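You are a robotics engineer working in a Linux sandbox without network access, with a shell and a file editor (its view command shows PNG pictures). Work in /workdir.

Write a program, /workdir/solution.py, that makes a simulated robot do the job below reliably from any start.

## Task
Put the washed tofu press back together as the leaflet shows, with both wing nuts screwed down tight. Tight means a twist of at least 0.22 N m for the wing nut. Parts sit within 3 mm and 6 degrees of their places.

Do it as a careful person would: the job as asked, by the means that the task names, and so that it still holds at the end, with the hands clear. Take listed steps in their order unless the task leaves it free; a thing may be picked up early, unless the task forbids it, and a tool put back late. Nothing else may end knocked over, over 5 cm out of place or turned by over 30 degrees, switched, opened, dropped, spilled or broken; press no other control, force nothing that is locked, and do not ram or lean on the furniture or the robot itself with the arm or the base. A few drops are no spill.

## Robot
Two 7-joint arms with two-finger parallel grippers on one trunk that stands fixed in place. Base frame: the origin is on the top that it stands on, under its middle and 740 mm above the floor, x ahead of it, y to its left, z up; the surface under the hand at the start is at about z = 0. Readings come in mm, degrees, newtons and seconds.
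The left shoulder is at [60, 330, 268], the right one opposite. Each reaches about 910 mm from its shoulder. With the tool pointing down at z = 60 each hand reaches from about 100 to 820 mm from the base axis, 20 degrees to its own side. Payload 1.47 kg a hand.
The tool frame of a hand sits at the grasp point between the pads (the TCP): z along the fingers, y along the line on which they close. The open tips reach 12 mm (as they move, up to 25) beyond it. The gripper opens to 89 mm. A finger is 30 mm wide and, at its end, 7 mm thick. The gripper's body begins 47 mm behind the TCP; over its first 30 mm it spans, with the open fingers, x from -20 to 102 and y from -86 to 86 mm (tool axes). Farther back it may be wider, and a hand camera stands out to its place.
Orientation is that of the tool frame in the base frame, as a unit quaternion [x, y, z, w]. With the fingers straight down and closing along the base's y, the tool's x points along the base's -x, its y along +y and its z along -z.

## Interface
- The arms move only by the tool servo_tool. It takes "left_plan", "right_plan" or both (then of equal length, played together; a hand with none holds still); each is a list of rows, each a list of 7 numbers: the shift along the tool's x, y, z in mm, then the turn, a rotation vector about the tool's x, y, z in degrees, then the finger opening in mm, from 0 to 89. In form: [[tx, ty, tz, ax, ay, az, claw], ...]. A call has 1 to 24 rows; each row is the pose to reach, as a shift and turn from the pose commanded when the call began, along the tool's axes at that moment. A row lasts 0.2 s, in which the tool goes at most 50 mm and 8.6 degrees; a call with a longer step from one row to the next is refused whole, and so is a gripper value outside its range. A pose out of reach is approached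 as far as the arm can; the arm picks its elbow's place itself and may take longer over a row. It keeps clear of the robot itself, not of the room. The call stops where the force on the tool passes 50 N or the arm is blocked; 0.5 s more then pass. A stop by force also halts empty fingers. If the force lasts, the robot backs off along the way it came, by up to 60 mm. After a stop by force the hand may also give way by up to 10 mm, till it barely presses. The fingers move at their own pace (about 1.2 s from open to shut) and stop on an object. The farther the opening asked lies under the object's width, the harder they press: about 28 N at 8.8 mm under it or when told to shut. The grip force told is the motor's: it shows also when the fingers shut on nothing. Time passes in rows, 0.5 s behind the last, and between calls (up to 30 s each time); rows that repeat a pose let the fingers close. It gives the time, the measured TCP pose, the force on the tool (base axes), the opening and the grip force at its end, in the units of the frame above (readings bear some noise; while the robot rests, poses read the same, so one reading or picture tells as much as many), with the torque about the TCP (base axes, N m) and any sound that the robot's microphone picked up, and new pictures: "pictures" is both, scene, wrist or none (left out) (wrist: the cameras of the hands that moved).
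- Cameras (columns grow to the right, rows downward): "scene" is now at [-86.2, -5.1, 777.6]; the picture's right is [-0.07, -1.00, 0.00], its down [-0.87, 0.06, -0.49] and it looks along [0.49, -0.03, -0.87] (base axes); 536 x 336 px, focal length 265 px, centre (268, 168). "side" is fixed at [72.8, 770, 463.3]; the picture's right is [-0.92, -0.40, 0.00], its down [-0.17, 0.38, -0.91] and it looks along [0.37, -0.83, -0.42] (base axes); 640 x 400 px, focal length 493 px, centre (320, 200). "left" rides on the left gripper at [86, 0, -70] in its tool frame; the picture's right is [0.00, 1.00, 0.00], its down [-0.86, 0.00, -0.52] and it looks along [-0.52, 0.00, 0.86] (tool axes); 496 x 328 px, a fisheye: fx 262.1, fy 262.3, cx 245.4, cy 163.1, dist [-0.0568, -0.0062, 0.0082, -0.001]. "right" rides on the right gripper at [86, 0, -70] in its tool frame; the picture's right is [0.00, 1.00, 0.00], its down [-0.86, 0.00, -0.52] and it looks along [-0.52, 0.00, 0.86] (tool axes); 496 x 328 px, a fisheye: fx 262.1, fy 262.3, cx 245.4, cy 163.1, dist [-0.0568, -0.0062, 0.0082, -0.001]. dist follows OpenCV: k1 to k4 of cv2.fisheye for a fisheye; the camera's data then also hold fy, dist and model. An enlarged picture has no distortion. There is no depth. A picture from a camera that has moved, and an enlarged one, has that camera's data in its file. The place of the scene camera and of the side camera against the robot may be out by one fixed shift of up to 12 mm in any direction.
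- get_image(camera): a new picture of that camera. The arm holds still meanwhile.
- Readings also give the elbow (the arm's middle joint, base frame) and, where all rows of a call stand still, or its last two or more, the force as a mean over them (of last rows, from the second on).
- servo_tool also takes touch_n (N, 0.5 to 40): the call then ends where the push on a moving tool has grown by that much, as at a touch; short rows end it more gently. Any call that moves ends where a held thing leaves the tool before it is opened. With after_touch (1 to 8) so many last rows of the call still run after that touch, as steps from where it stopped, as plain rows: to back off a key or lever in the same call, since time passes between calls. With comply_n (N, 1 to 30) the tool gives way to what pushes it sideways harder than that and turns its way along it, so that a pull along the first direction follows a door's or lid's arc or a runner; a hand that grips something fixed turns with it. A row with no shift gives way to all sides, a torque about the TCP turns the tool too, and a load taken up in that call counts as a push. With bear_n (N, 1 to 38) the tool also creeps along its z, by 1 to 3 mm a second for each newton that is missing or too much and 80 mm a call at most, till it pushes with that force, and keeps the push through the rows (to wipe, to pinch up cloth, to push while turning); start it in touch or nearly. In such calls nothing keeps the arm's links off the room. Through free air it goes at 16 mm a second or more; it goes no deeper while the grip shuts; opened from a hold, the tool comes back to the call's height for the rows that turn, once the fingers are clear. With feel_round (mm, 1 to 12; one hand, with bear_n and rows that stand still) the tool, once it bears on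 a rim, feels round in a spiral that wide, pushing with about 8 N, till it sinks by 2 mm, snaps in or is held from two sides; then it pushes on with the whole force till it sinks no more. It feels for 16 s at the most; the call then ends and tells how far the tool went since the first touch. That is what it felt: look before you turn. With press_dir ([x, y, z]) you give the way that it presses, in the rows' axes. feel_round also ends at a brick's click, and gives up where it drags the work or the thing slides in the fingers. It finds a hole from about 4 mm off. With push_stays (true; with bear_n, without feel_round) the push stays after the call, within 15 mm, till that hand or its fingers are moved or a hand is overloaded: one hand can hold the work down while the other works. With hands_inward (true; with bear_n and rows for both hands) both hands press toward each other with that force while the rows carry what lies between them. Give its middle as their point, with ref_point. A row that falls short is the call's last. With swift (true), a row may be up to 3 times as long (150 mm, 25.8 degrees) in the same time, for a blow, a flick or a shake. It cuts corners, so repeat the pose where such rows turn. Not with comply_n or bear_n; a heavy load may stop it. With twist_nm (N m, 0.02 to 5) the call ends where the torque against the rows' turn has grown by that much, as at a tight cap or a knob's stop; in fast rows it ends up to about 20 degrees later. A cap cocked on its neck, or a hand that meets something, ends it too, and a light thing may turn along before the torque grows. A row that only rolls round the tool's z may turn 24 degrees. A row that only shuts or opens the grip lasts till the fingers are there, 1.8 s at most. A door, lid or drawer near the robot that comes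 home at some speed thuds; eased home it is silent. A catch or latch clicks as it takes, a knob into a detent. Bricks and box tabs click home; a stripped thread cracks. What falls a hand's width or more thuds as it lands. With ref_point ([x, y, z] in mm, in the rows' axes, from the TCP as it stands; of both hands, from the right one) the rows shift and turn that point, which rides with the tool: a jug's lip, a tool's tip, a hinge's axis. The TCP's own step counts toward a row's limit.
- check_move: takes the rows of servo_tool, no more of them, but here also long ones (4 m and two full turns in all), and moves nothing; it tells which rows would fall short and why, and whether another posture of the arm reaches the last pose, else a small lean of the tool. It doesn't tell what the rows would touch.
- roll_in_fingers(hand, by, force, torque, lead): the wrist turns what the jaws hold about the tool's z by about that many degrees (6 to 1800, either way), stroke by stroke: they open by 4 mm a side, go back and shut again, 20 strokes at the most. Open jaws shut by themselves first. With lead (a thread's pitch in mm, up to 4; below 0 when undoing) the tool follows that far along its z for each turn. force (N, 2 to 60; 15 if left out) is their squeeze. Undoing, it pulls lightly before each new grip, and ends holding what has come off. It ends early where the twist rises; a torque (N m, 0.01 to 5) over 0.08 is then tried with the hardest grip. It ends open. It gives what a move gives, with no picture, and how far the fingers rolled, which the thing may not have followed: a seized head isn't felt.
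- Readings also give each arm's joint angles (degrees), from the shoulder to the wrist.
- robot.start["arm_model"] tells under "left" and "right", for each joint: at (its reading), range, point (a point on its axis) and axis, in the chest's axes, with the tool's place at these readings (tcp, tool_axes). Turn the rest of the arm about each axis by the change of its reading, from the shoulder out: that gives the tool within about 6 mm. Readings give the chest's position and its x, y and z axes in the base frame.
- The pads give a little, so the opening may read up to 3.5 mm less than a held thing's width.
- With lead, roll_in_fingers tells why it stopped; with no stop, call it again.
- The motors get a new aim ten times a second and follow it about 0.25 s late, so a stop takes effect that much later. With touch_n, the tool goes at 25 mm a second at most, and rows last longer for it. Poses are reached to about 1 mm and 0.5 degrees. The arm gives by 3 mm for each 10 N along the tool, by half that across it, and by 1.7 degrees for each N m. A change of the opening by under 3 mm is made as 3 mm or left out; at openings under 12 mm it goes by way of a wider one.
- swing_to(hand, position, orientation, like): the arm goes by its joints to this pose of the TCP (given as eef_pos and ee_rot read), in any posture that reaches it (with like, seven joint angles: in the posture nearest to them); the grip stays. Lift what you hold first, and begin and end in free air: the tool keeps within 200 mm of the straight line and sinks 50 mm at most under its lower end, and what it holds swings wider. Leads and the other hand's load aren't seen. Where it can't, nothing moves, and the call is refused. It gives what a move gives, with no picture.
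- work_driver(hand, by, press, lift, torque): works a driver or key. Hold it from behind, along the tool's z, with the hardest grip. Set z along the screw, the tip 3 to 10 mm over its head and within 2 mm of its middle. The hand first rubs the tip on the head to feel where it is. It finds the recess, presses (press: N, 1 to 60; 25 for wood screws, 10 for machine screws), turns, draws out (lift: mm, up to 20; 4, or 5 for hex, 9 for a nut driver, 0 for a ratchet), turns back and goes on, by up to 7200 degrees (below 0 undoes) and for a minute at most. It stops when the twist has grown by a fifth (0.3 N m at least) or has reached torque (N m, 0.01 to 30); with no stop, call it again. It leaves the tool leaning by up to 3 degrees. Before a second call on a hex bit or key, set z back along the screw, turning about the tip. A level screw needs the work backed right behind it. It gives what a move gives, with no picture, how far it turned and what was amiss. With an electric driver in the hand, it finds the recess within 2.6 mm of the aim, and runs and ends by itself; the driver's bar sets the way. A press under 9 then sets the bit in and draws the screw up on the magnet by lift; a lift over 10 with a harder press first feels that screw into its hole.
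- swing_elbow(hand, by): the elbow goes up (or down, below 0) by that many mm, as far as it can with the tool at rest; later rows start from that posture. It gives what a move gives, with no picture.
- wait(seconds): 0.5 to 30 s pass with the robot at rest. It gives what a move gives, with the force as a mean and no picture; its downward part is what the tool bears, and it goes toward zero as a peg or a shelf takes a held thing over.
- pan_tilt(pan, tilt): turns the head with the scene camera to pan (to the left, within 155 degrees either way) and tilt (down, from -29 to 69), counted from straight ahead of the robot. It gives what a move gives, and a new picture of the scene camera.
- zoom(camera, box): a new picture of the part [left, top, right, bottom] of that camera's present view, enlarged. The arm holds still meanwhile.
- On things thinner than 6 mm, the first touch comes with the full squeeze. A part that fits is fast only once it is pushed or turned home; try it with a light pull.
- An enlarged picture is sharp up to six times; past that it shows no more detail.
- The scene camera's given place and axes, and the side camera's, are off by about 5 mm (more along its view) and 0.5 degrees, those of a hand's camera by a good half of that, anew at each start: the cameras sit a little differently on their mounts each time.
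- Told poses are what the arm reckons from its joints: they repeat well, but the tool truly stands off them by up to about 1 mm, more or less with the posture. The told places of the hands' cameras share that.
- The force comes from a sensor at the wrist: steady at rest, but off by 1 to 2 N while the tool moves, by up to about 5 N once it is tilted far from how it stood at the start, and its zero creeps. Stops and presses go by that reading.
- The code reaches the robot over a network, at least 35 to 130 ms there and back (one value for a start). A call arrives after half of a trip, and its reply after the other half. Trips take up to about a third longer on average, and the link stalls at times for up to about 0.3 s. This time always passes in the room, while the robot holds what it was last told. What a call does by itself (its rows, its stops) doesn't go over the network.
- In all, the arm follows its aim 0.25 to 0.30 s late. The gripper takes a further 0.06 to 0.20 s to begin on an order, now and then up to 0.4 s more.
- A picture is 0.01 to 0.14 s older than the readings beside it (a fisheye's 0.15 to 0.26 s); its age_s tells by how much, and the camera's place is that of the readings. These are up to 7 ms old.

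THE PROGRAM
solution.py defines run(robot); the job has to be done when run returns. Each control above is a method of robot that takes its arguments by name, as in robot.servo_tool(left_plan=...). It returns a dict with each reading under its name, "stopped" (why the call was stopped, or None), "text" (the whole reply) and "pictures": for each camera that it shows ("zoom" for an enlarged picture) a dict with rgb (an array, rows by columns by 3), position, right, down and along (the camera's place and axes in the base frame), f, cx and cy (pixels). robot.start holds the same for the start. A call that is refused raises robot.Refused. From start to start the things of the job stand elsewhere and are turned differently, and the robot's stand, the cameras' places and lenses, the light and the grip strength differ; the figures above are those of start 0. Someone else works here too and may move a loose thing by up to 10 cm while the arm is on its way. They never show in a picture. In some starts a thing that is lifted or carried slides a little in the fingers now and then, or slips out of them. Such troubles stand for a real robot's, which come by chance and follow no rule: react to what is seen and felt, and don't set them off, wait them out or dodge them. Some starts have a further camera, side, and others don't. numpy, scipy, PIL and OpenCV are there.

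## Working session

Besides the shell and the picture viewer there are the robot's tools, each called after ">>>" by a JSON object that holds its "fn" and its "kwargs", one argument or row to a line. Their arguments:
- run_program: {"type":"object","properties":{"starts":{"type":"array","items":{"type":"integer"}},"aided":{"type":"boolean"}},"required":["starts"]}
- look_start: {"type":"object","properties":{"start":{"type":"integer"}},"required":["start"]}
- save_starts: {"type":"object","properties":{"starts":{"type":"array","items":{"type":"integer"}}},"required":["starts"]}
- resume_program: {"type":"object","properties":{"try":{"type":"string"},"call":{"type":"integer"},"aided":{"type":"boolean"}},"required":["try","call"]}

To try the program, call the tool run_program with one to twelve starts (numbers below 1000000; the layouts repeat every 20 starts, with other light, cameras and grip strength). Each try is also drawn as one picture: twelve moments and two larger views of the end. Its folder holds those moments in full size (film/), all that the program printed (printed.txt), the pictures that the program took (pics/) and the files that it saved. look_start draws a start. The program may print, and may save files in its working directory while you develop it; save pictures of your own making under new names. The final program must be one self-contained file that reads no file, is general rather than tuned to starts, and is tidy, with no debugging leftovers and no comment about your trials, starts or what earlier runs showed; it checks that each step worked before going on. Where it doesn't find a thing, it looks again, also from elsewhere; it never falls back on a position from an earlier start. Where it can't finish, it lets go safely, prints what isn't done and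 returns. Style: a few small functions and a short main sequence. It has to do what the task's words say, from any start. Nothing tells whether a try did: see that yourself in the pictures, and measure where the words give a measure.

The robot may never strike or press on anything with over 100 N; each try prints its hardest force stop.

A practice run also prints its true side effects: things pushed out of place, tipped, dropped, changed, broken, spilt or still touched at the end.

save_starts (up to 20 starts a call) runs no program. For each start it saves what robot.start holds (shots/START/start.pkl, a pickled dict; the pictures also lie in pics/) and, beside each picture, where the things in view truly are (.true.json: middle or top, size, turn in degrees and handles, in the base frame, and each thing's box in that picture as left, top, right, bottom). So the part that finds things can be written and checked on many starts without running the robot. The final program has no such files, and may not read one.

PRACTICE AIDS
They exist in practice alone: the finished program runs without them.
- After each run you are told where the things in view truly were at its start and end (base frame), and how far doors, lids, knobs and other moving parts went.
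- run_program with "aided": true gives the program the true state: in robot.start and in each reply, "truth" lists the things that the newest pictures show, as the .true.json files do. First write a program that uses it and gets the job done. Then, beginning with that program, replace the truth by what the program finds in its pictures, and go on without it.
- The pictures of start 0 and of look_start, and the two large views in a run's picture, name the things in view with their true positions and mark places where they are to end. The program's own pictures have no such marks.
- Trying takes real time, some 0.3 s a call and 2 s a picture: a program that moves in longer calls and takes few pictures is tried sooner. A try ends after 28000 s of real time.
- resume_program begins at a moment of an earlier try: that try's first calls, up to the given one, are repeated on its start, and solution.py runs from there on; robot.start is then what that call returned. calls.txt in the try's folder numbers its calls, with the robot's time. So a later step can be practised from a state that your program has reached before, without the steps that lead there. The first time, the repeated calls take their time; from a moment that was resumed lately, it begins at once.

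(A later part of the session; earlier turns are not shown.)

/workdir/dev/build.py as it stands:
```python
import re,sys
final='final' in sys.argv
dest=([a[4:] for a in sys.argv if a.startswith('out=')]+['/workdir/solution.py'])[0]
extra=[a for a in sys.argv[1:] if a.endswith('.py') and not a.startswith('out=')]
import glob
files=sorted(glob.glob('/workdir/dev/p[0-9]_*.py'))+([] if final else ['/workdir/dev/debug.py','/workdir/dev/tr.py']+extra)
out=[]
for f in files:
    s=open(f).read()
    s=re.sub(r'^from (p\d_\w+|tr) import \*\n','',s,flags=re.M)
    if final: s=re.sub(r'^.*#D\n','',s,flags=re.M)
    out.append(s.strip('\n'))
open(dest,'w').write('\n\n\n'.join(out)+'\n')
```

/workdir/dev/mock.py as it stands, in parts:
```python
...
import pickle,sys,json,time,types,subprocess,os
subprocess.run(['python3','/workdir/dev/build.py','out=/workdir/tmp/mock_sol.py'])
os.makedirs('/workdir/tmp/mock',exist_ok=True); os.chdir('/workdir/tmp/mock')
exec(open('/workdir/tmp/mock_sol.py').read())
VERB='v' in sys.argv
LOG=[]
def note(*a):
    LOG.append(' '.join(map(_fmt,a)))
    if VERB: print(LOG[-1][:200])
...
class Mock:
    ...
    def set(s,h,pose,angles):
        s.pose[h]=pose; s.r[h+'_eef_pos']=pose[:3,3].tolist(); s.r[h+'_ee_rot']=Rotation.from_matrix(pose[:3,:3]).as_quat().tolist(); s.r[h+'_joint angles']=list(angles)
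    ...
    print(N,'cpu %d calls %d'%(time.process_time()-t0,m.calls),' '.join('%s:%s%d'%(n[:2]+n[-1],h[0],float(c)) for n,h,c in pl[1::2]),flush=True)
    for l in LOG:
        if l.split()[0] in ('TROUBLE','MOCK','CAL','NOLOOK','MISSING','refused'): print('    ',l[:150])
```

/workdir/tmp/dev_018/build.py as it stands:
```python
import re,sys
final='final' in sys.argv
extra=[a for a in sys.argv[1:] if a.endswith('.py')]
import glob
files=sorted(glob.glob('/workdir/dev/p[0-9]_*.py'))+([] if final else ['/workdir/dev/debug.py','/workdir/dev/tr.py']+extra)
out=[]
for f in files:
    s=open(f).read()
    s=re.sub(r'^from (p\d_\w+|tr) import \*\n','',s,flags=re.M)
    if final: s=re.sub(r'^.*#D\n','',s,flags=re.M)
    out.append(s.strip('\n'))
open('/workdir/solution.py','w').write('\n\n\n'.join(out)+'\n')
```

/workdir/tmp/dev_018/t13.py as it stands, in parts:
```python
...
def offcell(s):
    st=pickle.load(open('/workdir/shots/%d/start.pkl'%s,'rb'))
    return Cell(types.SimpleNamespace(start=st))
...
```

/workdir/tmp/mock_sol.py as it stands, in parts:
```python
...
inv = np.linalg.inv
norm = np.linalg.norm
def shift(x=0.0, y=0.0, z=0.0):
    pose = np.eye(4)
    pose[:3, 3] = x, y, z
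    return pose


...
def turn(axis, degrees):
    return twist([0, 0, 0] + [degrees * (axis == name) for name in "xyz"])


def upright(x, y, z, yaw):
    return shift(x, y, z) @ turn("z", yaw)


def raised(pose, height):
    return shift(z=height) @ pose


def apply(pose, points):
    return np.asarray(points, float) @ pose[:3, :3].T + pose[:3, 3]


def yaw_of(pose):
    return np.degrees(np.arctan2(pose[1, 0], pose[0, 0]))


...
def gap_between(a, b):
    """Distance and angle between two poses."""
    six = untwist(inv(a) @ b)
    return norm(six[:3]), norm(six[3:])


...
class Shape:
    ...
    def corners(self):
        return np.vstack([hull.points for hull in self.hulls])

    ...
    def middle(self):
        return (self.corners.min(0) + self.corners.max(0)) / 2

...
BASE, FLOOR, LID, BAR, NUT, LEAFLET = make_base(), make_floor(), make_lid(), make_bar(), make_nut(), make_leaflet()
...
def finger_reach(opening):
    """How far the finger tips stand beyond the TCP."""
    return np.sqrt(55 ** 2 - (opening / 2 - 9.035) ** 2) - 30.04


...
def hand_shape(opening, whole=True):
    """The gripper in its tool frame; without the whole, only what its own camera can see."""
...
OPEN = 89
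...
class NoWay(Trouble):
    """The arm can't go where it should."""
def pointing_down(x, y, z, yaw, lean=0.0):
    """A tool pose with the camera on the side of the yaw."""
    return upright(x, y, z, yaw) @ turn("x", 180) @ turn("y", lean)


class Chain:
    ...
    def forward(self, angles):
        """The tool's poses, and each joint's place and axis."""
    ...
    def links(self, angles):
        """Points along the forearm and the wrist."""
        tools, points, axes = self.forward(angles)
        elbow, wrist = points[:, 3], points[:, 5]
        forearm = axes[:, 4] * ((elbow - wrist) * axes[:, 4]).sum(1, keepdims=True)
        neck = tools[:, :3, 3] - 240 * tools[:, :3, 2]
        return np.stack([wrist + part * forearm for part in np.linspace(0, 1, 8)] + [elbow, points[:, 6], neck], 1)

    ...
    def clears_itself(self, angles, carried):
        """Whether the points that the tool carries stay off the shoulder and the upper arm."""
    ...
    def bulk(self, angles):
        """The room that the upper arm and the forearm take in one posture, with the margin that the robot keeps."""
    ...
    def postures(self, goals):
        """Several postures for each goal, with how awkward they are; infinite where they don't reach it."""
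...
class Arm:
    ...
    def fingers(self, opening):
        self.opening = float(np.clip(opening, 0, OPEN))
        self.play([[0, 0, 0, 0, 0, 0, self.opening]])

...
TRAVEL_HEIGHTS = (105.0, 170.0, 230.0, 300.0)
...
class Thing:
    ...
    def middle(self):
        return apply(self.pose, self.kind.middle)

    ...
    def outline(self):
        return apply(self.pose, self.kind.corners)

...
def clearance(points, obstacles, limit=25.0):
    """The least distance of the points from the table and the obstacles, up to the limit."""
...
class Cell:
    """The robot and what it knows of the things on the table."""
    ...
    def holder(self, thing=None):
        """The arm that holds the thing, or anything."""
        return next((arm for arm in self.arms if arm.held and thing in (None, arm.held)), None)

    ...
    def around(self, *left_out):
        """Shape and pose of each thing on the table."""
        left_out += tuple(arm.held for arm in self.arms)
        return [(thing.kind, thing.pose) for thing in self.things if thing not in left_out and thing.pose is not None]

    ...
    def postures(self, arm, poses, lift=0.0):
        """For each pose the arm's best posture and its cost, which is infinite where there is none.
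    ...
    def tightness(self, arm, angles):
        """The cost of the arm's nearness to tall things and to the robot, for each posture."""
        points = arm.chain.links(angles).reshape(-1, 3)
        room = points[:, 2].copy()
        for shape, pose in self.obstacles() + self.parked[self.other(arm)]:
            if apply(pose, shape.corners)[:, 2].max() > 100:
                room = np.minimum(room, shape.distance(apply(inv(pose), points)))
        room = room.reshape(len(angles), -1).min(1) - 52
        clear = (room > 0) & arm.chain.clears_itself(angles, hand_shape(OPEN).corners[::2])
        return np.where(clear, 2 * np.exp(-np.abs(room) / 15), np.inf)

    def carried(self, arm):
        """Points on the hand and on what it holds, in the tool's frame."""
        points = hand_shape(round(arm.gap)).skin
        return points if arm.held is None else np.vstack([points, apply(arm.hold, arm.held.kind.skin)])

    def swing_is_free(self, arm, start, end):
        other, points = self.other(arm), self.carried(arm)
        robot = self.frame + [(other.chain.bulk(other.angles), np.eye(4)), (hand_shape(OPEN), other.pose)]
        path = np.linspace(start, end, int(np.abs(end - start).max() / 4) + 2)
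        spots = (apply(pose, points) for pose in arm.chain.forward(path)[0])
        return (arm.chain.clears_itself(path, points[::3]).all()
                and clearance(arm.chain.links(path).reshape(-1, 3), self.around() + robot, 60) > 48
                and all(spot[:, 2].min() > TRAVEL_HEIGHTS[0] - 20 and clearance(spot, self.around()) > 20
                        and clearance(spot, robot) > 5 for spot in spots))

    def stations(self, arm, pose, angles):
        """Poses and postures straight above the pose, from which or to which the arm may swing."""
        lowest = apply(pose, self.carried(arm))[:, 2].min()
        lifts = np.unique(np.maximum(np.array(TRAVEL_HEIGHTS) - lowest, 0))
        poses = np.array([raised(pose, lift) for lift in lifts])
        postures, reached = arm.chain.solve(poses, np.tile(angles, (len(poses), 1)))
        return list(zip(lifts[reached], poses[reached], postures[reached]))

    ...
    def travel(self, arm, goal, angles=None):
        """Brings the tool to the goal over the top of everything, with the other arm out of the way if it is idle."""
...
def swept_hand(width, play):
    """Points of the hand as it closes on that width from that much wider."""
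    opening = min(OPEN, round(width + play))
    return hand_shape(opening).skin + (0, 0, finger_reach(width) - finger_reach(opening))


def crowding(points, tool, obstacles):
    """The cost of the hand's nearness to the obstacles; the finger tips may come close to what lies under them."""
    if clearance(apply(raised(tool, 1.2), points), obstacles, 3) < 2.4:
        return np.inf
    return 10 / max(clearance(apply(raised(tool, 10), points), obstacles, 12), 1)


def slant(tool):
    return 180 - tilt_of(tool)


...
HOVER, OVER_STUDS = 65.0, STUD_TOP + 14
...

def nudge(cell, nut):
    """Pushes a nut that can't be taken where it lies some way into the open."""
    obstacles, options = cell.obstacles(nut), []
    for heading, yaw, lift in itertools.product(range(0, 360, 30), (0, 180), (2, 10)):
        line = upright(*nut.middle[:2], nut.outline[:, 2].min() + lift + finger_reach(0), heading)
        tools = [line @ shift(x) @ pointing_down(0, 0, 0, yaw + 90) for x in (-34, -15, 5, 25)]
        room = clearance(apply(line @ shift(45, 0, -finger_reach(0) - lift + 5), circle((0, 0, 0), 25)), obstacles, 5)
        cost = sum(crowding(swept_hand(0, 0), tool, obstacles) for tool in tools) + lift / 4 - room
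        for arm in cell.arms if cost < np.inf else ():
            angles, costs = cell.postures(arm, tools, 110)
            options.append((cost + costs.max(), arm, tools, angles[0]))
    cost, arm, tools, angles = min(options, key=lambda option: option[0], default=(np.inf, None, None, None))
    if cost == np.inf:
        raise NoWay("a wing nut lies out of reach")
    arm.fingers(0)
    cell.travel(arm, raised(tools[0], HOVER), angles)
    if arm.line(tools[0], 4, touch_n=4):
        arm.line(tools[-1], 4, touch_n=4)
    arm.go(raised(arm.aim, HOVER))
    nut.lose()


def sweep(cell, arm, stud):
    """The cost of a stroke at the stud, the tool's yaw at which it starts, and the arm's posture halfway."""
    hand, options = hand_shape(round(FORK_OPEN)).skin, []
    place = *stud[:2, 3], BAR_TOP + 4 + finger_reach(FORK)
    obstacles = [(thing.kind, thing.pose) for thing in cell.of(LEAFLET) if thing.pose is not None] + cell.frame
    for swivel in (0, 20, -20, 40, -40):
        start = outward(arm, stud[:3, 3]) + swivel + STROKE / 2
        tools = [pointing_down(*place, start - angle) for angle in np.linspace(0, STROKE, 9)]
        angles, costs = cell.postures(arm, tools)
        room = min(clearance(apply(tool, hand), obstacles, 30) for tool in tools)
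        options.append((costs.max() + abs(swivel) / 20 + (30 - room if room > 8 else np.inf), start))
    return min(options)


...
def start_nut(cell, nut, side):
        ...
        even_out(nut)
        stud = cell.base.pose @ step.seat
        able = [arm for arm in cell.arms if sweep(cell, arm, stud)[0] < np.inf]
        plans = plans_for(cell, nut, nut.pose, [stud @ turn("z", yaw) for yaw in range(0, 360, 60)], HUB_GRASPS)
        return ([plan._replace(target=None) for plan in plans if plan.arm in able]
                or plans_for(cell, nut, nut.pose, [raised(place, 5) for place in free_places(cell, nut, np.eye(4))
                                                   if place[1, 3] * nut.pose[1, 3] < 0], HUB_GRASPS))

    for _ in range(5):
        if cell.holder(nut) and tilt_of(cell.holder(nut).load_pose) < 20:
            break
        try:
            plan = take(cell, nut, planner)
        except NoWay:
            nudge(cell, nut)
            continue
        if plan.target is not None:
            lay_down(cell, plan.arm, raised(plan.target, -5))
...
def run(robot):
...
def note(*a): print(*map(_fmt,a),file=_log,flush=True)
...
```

View /workdir/tmp/maps.png

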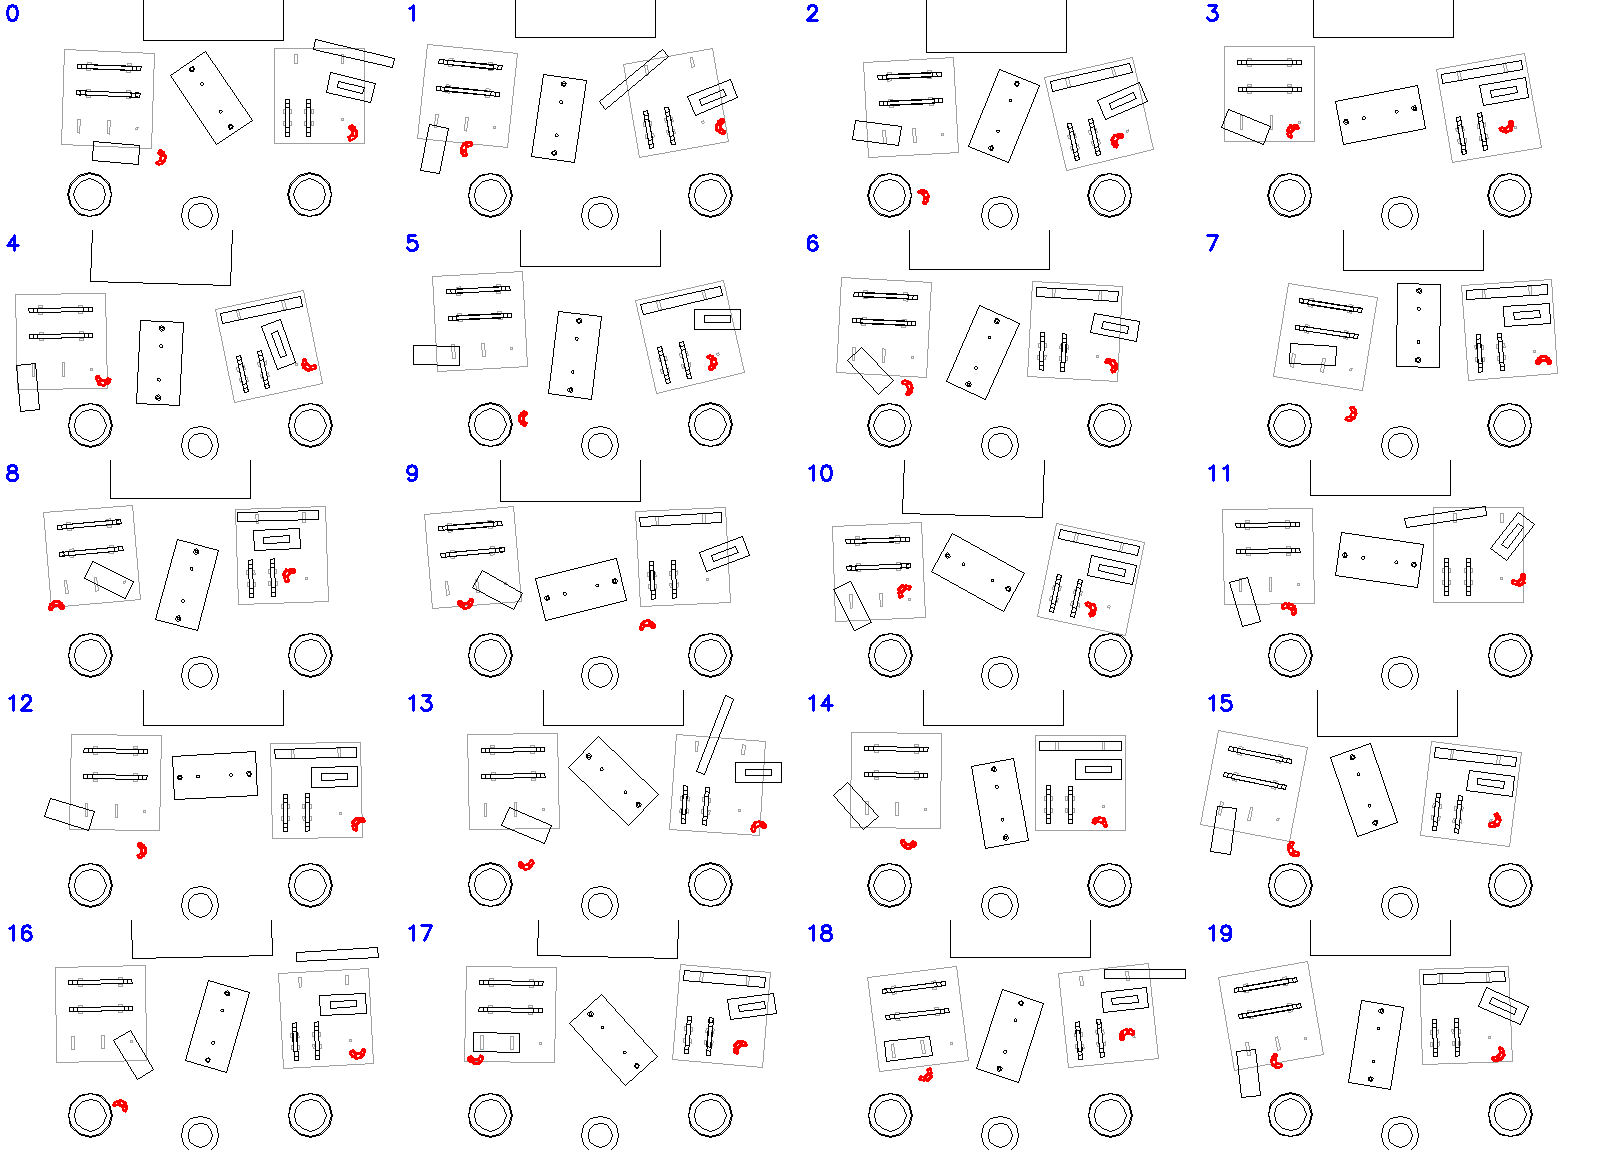

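```bash
cd /workdir/dev; cat > t16.py <<'E'
from t13 import *
cell=offcell(0); cell.things=[]
hand=swept_hand(41,13)
print('    '+' '.join('%5d'%y for y in range(480,-1,-40)))
for x in range(300,-1,-30):
    row=[]
    for y in range(480,-1,-40):
        tools=[pointing_down(x,y,1.5+finger_reach(41),yaw) for yaw in range(0,360,30)]
        cr=np.array([crowding(hand,t,cell.frame) for t in tools])
        best=np.min([cell.postures(a,tools,110)[1]+cr for a in cell.arms],0).reshape(2,6).min(0)
        ok=best<np.inf
        row.append('%d/%3s'%(ok.sum(),int(best[ok].max()) if ok.any() else '-'))
    print('%3d'%x,' '.join(row),flush=True)
E
OMP_NUM_THREADS=1 python3 t16.py & OMP_NUM_THREADS=1 python3 mock.py 12 v | sed -n '1,16p' | cut -c1-150; wait
```

```text
      480   440   400   360   320   280   240   200   160   120    80    40     0
300 6/  3 6/  4 6/  4 6/  5 6/  3 6/  2 6/  2 6/  1 6/  1 6/  1 6/  1 6/  1 6/  1
270 6/  4 6/  6 6/  7 6/  8 6/  8 6/  4 6/  2 6/  1 6/  1 6/  1 6/  1 6/  1 6/  1
240 6/  6 6/  8 6/  9 6/  9 6/ 10 6/  9 6/  5 6/  2 6/  1 6/  1 6/  1 6/  1 6/  1
210 6/  8 6/  9 6/  9 6/  9 6/  9 6/  9 6/ 10 6/  2 6/  1 6/  1 6/  1 6/  1 6/  1
180 6/  9 6/  9 6/  9 0/  - 0/  - 6/  9 6/  9 6/  4 6/  1 6/  1 6/  1 6/  1 6/  1
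150 6/ 10 6/  9 0/  - 0/  - 0/  - 0/  - 3/  9 6/  9 6/  2 6/  2 6/  2 6/  2 6/  2
120 6/  9 0/  - 0/  - 0/  - 0/  - 0/  - 0/  - 6/  9 6/  3 6/  2 6/  2 6/  2 5/  2
 90 6/  9 0/  - 0/  - 0/  - 0/  - 0/  - 0/  - 6/  9 6/  3 6/  4 4/  5 0/  - 0/  -
 60 6/  9 0/  - 0/  - 0/  - 0/  - 0/  - 0/  - 6/ 10 6/  4 6/  6 2/  8 0/  - 0/  -
 30 6/  9 0/  - 0/  - 0/  - 0/  - 0/  - 0/  - 6/  5 0/  - 0/  - 0/  - 0/  - 0/  -
  0 6/  9 0/  - 0/  - 0/  - 0/  - 0/  - 0/  - 6/ 11 0/  - 5/  8 0/  - 0/  - 0/  -
plan slotted floor left 10.23 [-5.49 0.00 25 178 0.00 23] [-24 -15.27 -0.91 169 18.05 37 -147]
plan slotted floor left 10.07 [-5.49 0.00 25 178 0.00 23] [-24 -15.27 -0.91 169 18.05 37 -147]
down None [0.00 -0.00 0.00]
error [0.00 0.00 126 0.00 -0.00 -0.00]
error [-0.00 0.00 15.00 0.00 -0.00 -0.00]
lowered -3.00 None [-0.00 0.00 -3.00 0.00 -0.00 -0.00]
plan long wall left 3.71 [-0.00 0.00 59 180 0.00 0.00] [13.33 -8.01 -0.13 157 -0.05 31 -78]
plan long wall left 3.70 [-0.00 0.00 59 180 0.00 0.00] [13.33 -8.01 -0.13 157 -0.05 31 -78]
down None [0.00 0.00 0.00]
error [0.00 0.00 131 0.00 -0.00 0.00]
error [-0.00 0.00 11.00 0.00 -0.00 0.00]
lowered -3.00 None [-0.00 0.00 -3.00 0.00 -0.00 0.00]
plan long wall left 3.56 [-0.00 0.00 59 180 0.00 0.00] [10.52 5.28 0.27 141 -0.06 34 -80]
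plan long wall left 3.53 [-0.00 0.00 59 180 0.00 0.00] [10.52 5.28 0.27 141 -0.06 34 -80]
down None [0.00 0.00 0.00]
error [0.00 0.00 131 0.00 -0.00 0.00]
```

```bash
cd /workdir/dev; pgrep -af mock.py; cat > t17.py <<'E'
import sys
sys.argv=['x']
exec(open('/workdir/dev/mock.py').read().split("if __name__")[0])
N=12
def dbg(self,arm,start,end):
    other, points = self.other(arm), self.carried(arm)
    robot = self.frame + [(other.chain.bulk(other.angles), np.eye(4)), (hand_shape(OPEN), other.pose)]
    path = np.linspace(start, end, int(np.abs(end - start).max() / 4) + 2)
    spots = [apply(pose, points) for pose in arm.chain.forward(path)[0]]
    print(start.round(),end.round(),arm.chain.clears_itself(path, points[::3]).all(),round(clearance(arm.chain.links(path).reshape(-1, 3), self.around() + robot, 60)),
       [round(min(f(s) for s in spots)) for f in (lambda s:s[:,2].min(),lambda s:clearance(s,self.around()),lambda s:clearance(s,robot))],[round(clearance(spots[k],self.around())) for k in (0,-1)])
_h=Cell.hop
def hop(self,arm,goal,angles,detour=True):
    try: _h(self,arm,goal,angles,detour)
    except NoWay:
        if not detour:
            print('goal',goal[:3,3],yaw_of(goal),slant(goal))
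            for a,b in itertools.product(self.stations(arm, arm.aim, arm.angles), self.stations(arm, goal, angles)): print(round(a[0]),round(b[0]),end=' '); dbg(self,arm,a[2],b[2])
            sys.exit()
        raise
Cell.hop=hop
run(Mock(12))
E
OMP_NUM_THREADS=1 python3 t17.py | cut -c1-190
```

```text
goal [409.9 329.9 220. ] 0.0 0.0
46 0 [  66.   35.    2.   78.   -1.   67. -111.] [ -0. -23.  -0. 141.  -0.  62.  -0.] True 60 [105, 0, 3] [25, 25]
46 13 [  66.   35.    2.   78.   -1.   67. -111.] [ -0. -23.  -0. 139.  -0.  64.  -0.] True 60 [105, 2, 3] [25, 25]
46 73 [  66.   35.    2.   78.   -1.   67. -111.] [ -0. -25.  -0. 130.  -0.  75.  -0.] True 60 [105, 12, 3] [25, 25]
46 143 [  66.   35.    2.   78.   -1.   67. -111.] [ -0. -24.  -0. 118.  -0.  86.  -0.] True 60 [105, 16, 3] [25, 25]
112 0 [  67.   34.    2.   69.   -1.   77. -111.] [ -0. -23.  -0. 141.  -0.  62.  -0.] True 60 [157, 25, -3] [25, 25]
112 13 [  67.   34.    2.   69.   -1.   77. -111.] [ -0. -23.  -0. 139.  -0.  64.  -0.] True 60 [170, 25, -3] [25, 25]
112 73 [  67.   34.    2.   69.   -1.   77. -111.] [ -0. -25.  -0. 130.  -0.  75.  -0.] True 60 [170, 25, -3] [25, 25]
112 143 [  67.   34.    2.   69.   -1.   77. -111.] [ -0. -24.  -0. 118.  -0.  86.  -0.] True 60 [170, 25, -3] [25, 25]
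172 0 [  67.   35.    2.   57.   -1.   88. -111.] [ -0. -23.  -0. 141.  -0.  62.  -0.] True 60 [157, 25, 1] [25, 25]
172 13 [  67.   35.    2.   57.   -1.   88. -111.] [ -0. -23.  -0. 139.  -0.  64.  -0.] True 60 [170, 25, 1] [25, 25]
172 73 [  67.   35.    2.   57.   -1.   88. -111.] [ -0. -25.  -0. 130.  -0.  75.  -0.] True 60 [230, 25, 1] [25, 25]
172 143 [  67.   35.    2.   57.   -1.   88. -111.] [ -0. -24.  -0. 118.  -0.  86.  -0.] True 60 [230, 25, 1] [25, 25]
```

```bash
cd /workdir/dev; python3 - <<'E'
s=open('p9_nuts.py').read()
a=s.index('def nudge'); b=s.index('def sweep')
s=s[:a]+'''def pushes(cell, nut):
    """Headings and distances by which a nut could be pushed into the open, the best first."""
    obstacles, skin, options = cell.obstacles(nut), apply(raised(nut.pose, 3), NUT.skin), []
    least, ground = clearance(skin, obstacles, 2) - 1.5, nut.outline[:, 2].min()
    feet = np.array([arm.shoulder[:2] for arm in cell.arms] + [(0, 0)])
    for heading in range(0, 360, 20):
        for distance in range(15, 150, 15):
            move = upright(0, 0, 0, heading) @ shift(distance) @ turn("z", -heading)
            if clearance(apply(move, skin), obstacles, 2) < least:
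                break
            spot = apply(move, nut.middle)[:2]
            tools = [pointing_down(*spot, ground + 2 + finger_reach(41), yaw) for yaw in range(0, 360, 60)]
            room = np.reshape([min(crowding(swept_hand(41, 20), tool, obstacles), 12) for tool in tools], (2, 3))
            cost = room.min(0).mean() + distance / 30 + max(0, 190 - norm(feet - spot, axis=1).min()) / 6
            options.append((cost, heading, distance))
    return sorted(options)


def pushers(cell, nut, heading, distance):
    """Ways for the shut fingers to make that push: the cost, and tool poses from the start to the end."""
    line = upright(*nut.middle[:2], nut.outline[:, 2].min(), heading)
    hand, back = swept_hand(0, 0), apply(inv(line), nut.outline)[:, 0].min()
    leans = [(0, 0)] + [lean for angle in (-40, -22, 22, 40) for lean in ((angle, 0), (0, angle))]
    for (sideways, forward), yaw, lift in itertools.product(leans, (90, -90), (2, 10, 12)):
        tip = pointing_down(0, 0, 0, yaw, sideways) @ turn("x", forward) @ shift(z=-finger_reach(0))
        tip = raised(tip, lift - apply(tip, hand_shape(0).corners)[:, 2].min())
        tools = [line @ shift(x) @ tip for x in np.linspace(back - 12 - abs(forward) / 3, back + distance - 3, 4)]
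        cost = abs(sideways) / 25 + abs(forward) / 15 + lift / 4
        for tool in [*tools, raised(tools[0], HOVER)]:
            cost += crowding(hand, tool, cell.obstacles(nut)) / 4 if cost < np.inf else 0
        if cost < np.inf:
            yield cost, tools


def nudge(cell, nut):
    """Pushes a nut that can't be taken where it lies into the open."""
    best, tried = (np.inf,), set()
    for cost, heading, distance in pushes(cell, nut):
        if cost + 4 > best[0]:
            break
        ways = [] if heading in tried else sorted(pushers(cell, nut, heading, distance), key=lambda way: way[0])[:18]
        for arm in cell.arms if ways else ():
            tried.add(heading)
            angles, costs = cell.postures(arm, [tools[k] for _, tools in ways for k in (0, -1)], 80)
            costs = costs.reshape(-1, 2).max(1) / 2 + [cost + more for more, _ in ways]
            k = costs.argmin()
            best = min(best, (costs[k], arm, ways[k][1], angles[2 * k]), key=lambda option: option[0])
    if best[0] == np.inf:
        raise NoWay("a wing nut lies out of reach")
    _, arm, (first, *_, last), angles = best
    note("nudge", best[0], arm.name, nut.middle, (last - first)[:2, 3], slant(first), angles)  #D
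    arm.fingers(0)
    arm.refused.append(angles)
    cell.travel(arm, raised(first, HOVER), angles)
    if arm.line(raised(first, 25)) and arm.line(first, 4, touch_n=4) and arm.line(last, 4, touch_n=5):
        arm.refused.pop()
        nut.pose = shift(*(1 - 8 / gap_between(first, last)[0]) * (last - first)[:3, 3]) @ nut.pose
    arm.line(raised(arm.aim, HOVER))


'''+s[b:]
s=s.replace('''    for _ in range(5):
        if cell.holder(nut) and''','''    for _ in range(8):
        if cell.holder(nut) and''')
s=s.replace('''        except NoWay:
            nudge(cell, nut)
''','''        except NoWay:
            if nut.pose is not None:
                nudge(cell, nut)
''')
open('p9_nuts.py','w').write(s)
s=open('p6_cell.py').read()
a=s.index('    def swing_is_free'); b=s.index('    def stations')
s=s[:a]+'''    def swing_is_free(self, arm, start, end):
        other, points = self.other(arm), self.carried(arm)
        robot = self.frame + [(other.chain.bulk(other.angles), np.eye(4)), (hand_shape(OPEN), other.pose)]
        path = np.linspace(start, end, int(np.abs(end - start).max() / 4) + 2)
        spots = [apply(pose, points) for pose in arm.chain.forward(path)[0]]
        margin = min(5, clearance(spots[0], robot) - 4, clearance(spots[-1], robot) - 4)
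        return (arm.chain.clears_itself(path, points[::3]).all()
                and clearance(arm.chain.links(path).reshape(-1, 3), self.around() + robot, 60) > 48
                and all(spot[:, 2].min() > TRAVEL_HEIGHTS[0] - 20 and clearance(spot, self.around()) > 20
                        and clearance(spot, robot) > margin for spot in spots))

'''+s[b:]
s=s.replace('''        room = room.reshape(len(angles), -1).min(1) - 52
        clear = (room > 0) & arm.chain.clears_itself(angles, hand_shape(OPEN).corners[::2])
''','''        corners, tools = hand_shape(OPEN).corners[::2], arm.chain.forward(angles)[0]
        hands = corners @ tools[:, :3, :3].transpose(0, 2, 1) + tools[:, None, :3, 3]
        apart = self.parked[self.other(arm)][0][0].distance(hands.reshape(-1, 3)) if self.parked[self.other(arm)] else room
        room = np.minimum(room.reshape(len(angles), -1).min(1) - 52, apart.reshape(len(angles), -1).min(1))
        clear = (room > 0) & arm.chain.clears_itself(angles, corners)
''')
open('p6_cell.py','w').write(s)
s=open('mock.py').read()
s=s.replace("('TROUBLE','MOCK','CAL','NOLOOK','MISSING','refused')","('TROUBLE','MOCK','CAL','NOLOOK','MISSING','refused','nudge')")
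s=s.replace("VERB='v' in sys.argv","VERB='v' in sys.argv\n_print=print\ndef print(*a,**k):\n    if not str(a[0]).startswith(('That didn','The press is','While')): _print(*a,**k)")
s=s.replace("    for l in LOG:\n","    for l in list(dict.fromkeys(LOG)):\n")
s=s.replace("out=/workdir/tmp/mock_sol.py","out=/workdir/tmp/mock_sol%d.py'%os.getpid()+'").replace("open('/workdir/tmp/mock_sol.py')","open('/workdir/tmp/mock_sol%d.py'%os.getpid())")
open('mock.py','w').write(s)
E
export OMP_NUM_THREADS=1 OPENBLAS_NUM_THREADS=1; (python3 mock.py 1 2 3 4 5 6 7 8 9 > /workdir/tmp/m1.txt 2>&1 &) ; python3 mock.py 11 12 13 14 15 16 17 18 19 > /workdir/tmp/m2.txt 2>&1; while pgrep -f "mock.py 1 2" >/dev/null; do sleep 3; done; cat /workdir/tmp/m1.txt /workdir/tmp/m2.txt
```

```text
Still running in the background as job /tmp/bash_jobs.1000/f414ccccd733 (pid 3804).
```

```bash
cat /workdir/tmp/m1.txt /workdir/tmp/m2.txt; pgrep -af mock.py | cut -c1-100
```

```text
1 cpu 152 calls 364 slr:l10 lol:l3 lol:l4 shl:l8 shl:l8 lid:r4 crr:r3 wit:l14 wit:l5 wit:r13 wit:r11 wit:r14 wit:r4
     nudge 10.20 left [200 403 9.00] [-64 112] 22.00 [-20 -16.73 0.02 169 4.94 49 6.04]
     refused out of reach
     nudge 4.63 right [264 -361 17.00] [-31 0.00] 22.00 [-5.30 -0.16 -0.20 153 -2.73 49 87]
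2 cpu 209 calls 373 slr:l10 lol:l4 lol:l3 shl:l8 shl:r8 lid:r4 crr:r3 wit:r19 wit:r4 wit:l17 wit:r12 wit:l15 wit:r7 wit:r6 wit:l4
     nudge 10.50 left [57 227 9.00] [50 -86] 40.00 [132 -11.53 -0.04 172 -13.22 59 -6.73]
     refused the left arm has no free way
     nudge 4.76 right [102 148 9.00] [24 0.00] 0.00 [42 31 47 125 -37 39 25]
3 cpu 62 calls 341 slr:l8 lol:l4 lol:l3 shl:l8 shl:l8 lid:r4 crr:r3 wit:l15 wit:l3 wit:r10 wit:r4
     nudge 5.01 left [254 324 17.00] [18.39 -15.43] 40.00 [-26 0.44 0.06 157 17.33 61 10.39]
4 cpu 57 calls 332 slr:l9 lol:l4 lol:l4 shl:l8 shl:l8 lid:r4 crr:r3 wit:l13 wit:r5 wit:r11 wit:l4
5 cpu 80 calls 360 slr:l7 lol:l3 lol:l3 shl:l8 shl:l8 lid:r4 crr:r3 wit:r9 wit:r9 wit:l10 wit:l3 wit:r14 wit:r4
     nudge 16.34 left [79 231 9.00] [-9.38 -53] 40.00 [138 -84 -100 158 123 -73 -84]
     TROUBLE the right arm has no free way
     TROUBLE in clearing up there is no room for the wing nut
     TROUBLE the wing nut slipped out
Not done: the left arm has no free way. The wing nuts are not tight. Not in place: wing nut, wing nut.
6 cpu 63 calls 202 slr:l12 lol:l3 lol:l3 shl:l7 shl:l8 lid:r4 crr:r3
     nudge 15.64 left [174 276 9.00] [11.98 -68] 40.00 [24 35 -30 139 -157 -54 -17.83]
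     TROUBLE the left arm has no free way
     nudge 15.61 left [174 276 9.00] [11.98 -68] 40.00 [24 35 -30 139 -157 -54 -17.83]
7 cpu 79 calls 354 slr:r9 lol:l3 lol:l3 shl:l7 shl:r8 lid:r3 crr:r3 wit:r8 wit:l3 wit:r13 wit:r7 wit:r6 wit:r4
     refused out of reach
8 cpu 54 calls 331 slr:r6 lol:l3 lol:l3 shl:l7 shl:l8 lid:r3 crr:r3 wit:l7 wit:r4 wit:l13 wit:l4
9 cpu 61 calls 368 slr:l11 slr:r5 lol:l4 lol:l4 shl:l7 shl:l8 lid:r4 crr:r3 wit:l7 wit:r3 wit:l11 wit:r5
     MOCK short left [np.float64(3.245126965981646), np.float64(5.235943890871102), np.float64(53.34491201000165), np.float64(143.17235222510448), np.float
     TROUBLE the slotted floor doesn't go in
11 cpu 68 calls 340 slr:l9 lol:l3 lol:l3 shl:l7 shl:l7 lid:r4 crr:r3 wit:l16 wit:l4 wit:r10 wit:r4
     nudge 13.57 left [201 331 9.00] [-25 -142] 22.00 [37 -28 -50 171 -33 56 9.59]
12 cpu 62 calls 330 slr:l10 lol:l3 lol:l3 shl:l8 shl:r8 lid:r3 crr:r3 wit:l15 wit:l3 wit:r10 wit:r3
13 cpu 58 calls 324 slr:r6 lol:l3 lol:l3 shl:l8 shl:r7 lid:r4 crr:r3 wit:l14 wit:r5 wit:r11 wit:r3
14 cpu 62 calls 327 slr:l8 lol:l3 lol:l3 shl:l7 shl:l7 lid:r3 crr:r3 wit:l10 wit:l3 wit:r14 wit:r4
15 cpu 164 calls 417 slr:l8 lol:l3 lol:l3 shl:l7 shl:l7 lid:r4 crr:r3 wit:r10 wit:l4 wit:r13 wit:r13 wit:r11 wit:r11 wit:r17 wit:r5
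     nudge 9.85 left [166 322 9.00] [65 -112] 22.00 [88 -59 -91 163 124 -59 -95]
     MOCK short right [np.float64(62.69898898527263), np.float64(-7.196429660261502), np.float64(-43.87924154485165), np.float64(151.7573942110052), np.flo
     MOCK short right [np.float64(-32.850955334056884), np.float64(-7.206748949440799), np.float64(43.92339225612329), np.float64(151.764288415965), np.flo
     MOCK short right [np.float64(-32.82397641634591), np.float64(-7.209491264363171), np.float64(43.901978316674054), np.float64(151.7685335138404), np.fl
     MOCK short right [np.float64(-32.823976416345936), np.float64(-7.2094912643631766), np.float64(43.901978316674075), np.float64(151.76853351384034), np
     MOCK short right [np.float64(62.68364913080182), np.float64(-7.199174299150867), np.float64(-43.85780981639935), np.float64(151.76164115233112), np.fl
     nudge 4.85 right [252 -287 17.00] [-12.00 21] 22.00 [11.83 -8.57 -0.03 162 -9.04 48 -10.91]
Not done: the left arm has no free way. The wing nuts are not tight. Not in place: wing nut.
16 cpu 290 calls 271 slr:r5 lol:l3 lol:l3 shl:r8 shl:r8 lid:r3 crr:r3 wit:r10 wit:r3
     nudge 11.96 left [90 237 9.00] [-87 -73] 40.00 [52 -6.48 0.00 167 1.20 59 0.63]
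     nudge 8.65 left [8.76 169 9.00] [-100 36] 22.00 [114 8.69 31 163 134 -32 -101]
     TROUBLE the left arm has no free way
17 cpu 68 calls 336 slr:r8 lol:l3 lol:l3 shl:l8 shl:r8 lid:r4 crr:r3 wit:l11 wit:l3 wit:r14 wit:r14 wit:r4
     refused out of reach
18 cpu 59 calls 335 slr:r7 lol:l4 lol:l3 shl:l8 shl:r8 lid:r3 crr:r3 wit:r7 wit:r4 wit:r11 wit:r3
     nudge 6.90 right [177 219 9.00] [-11.98 -68] 22.00 [71 41 -0.40 93 28 53 62]
19 cpu 66 calls 340 slr:l13 lol:l4 lol:l3 shl:l7 shl:l8 lid:r4 crr:r3 wit:l15 wit:l6 wit:r3 wit:r14 wit:r4
```

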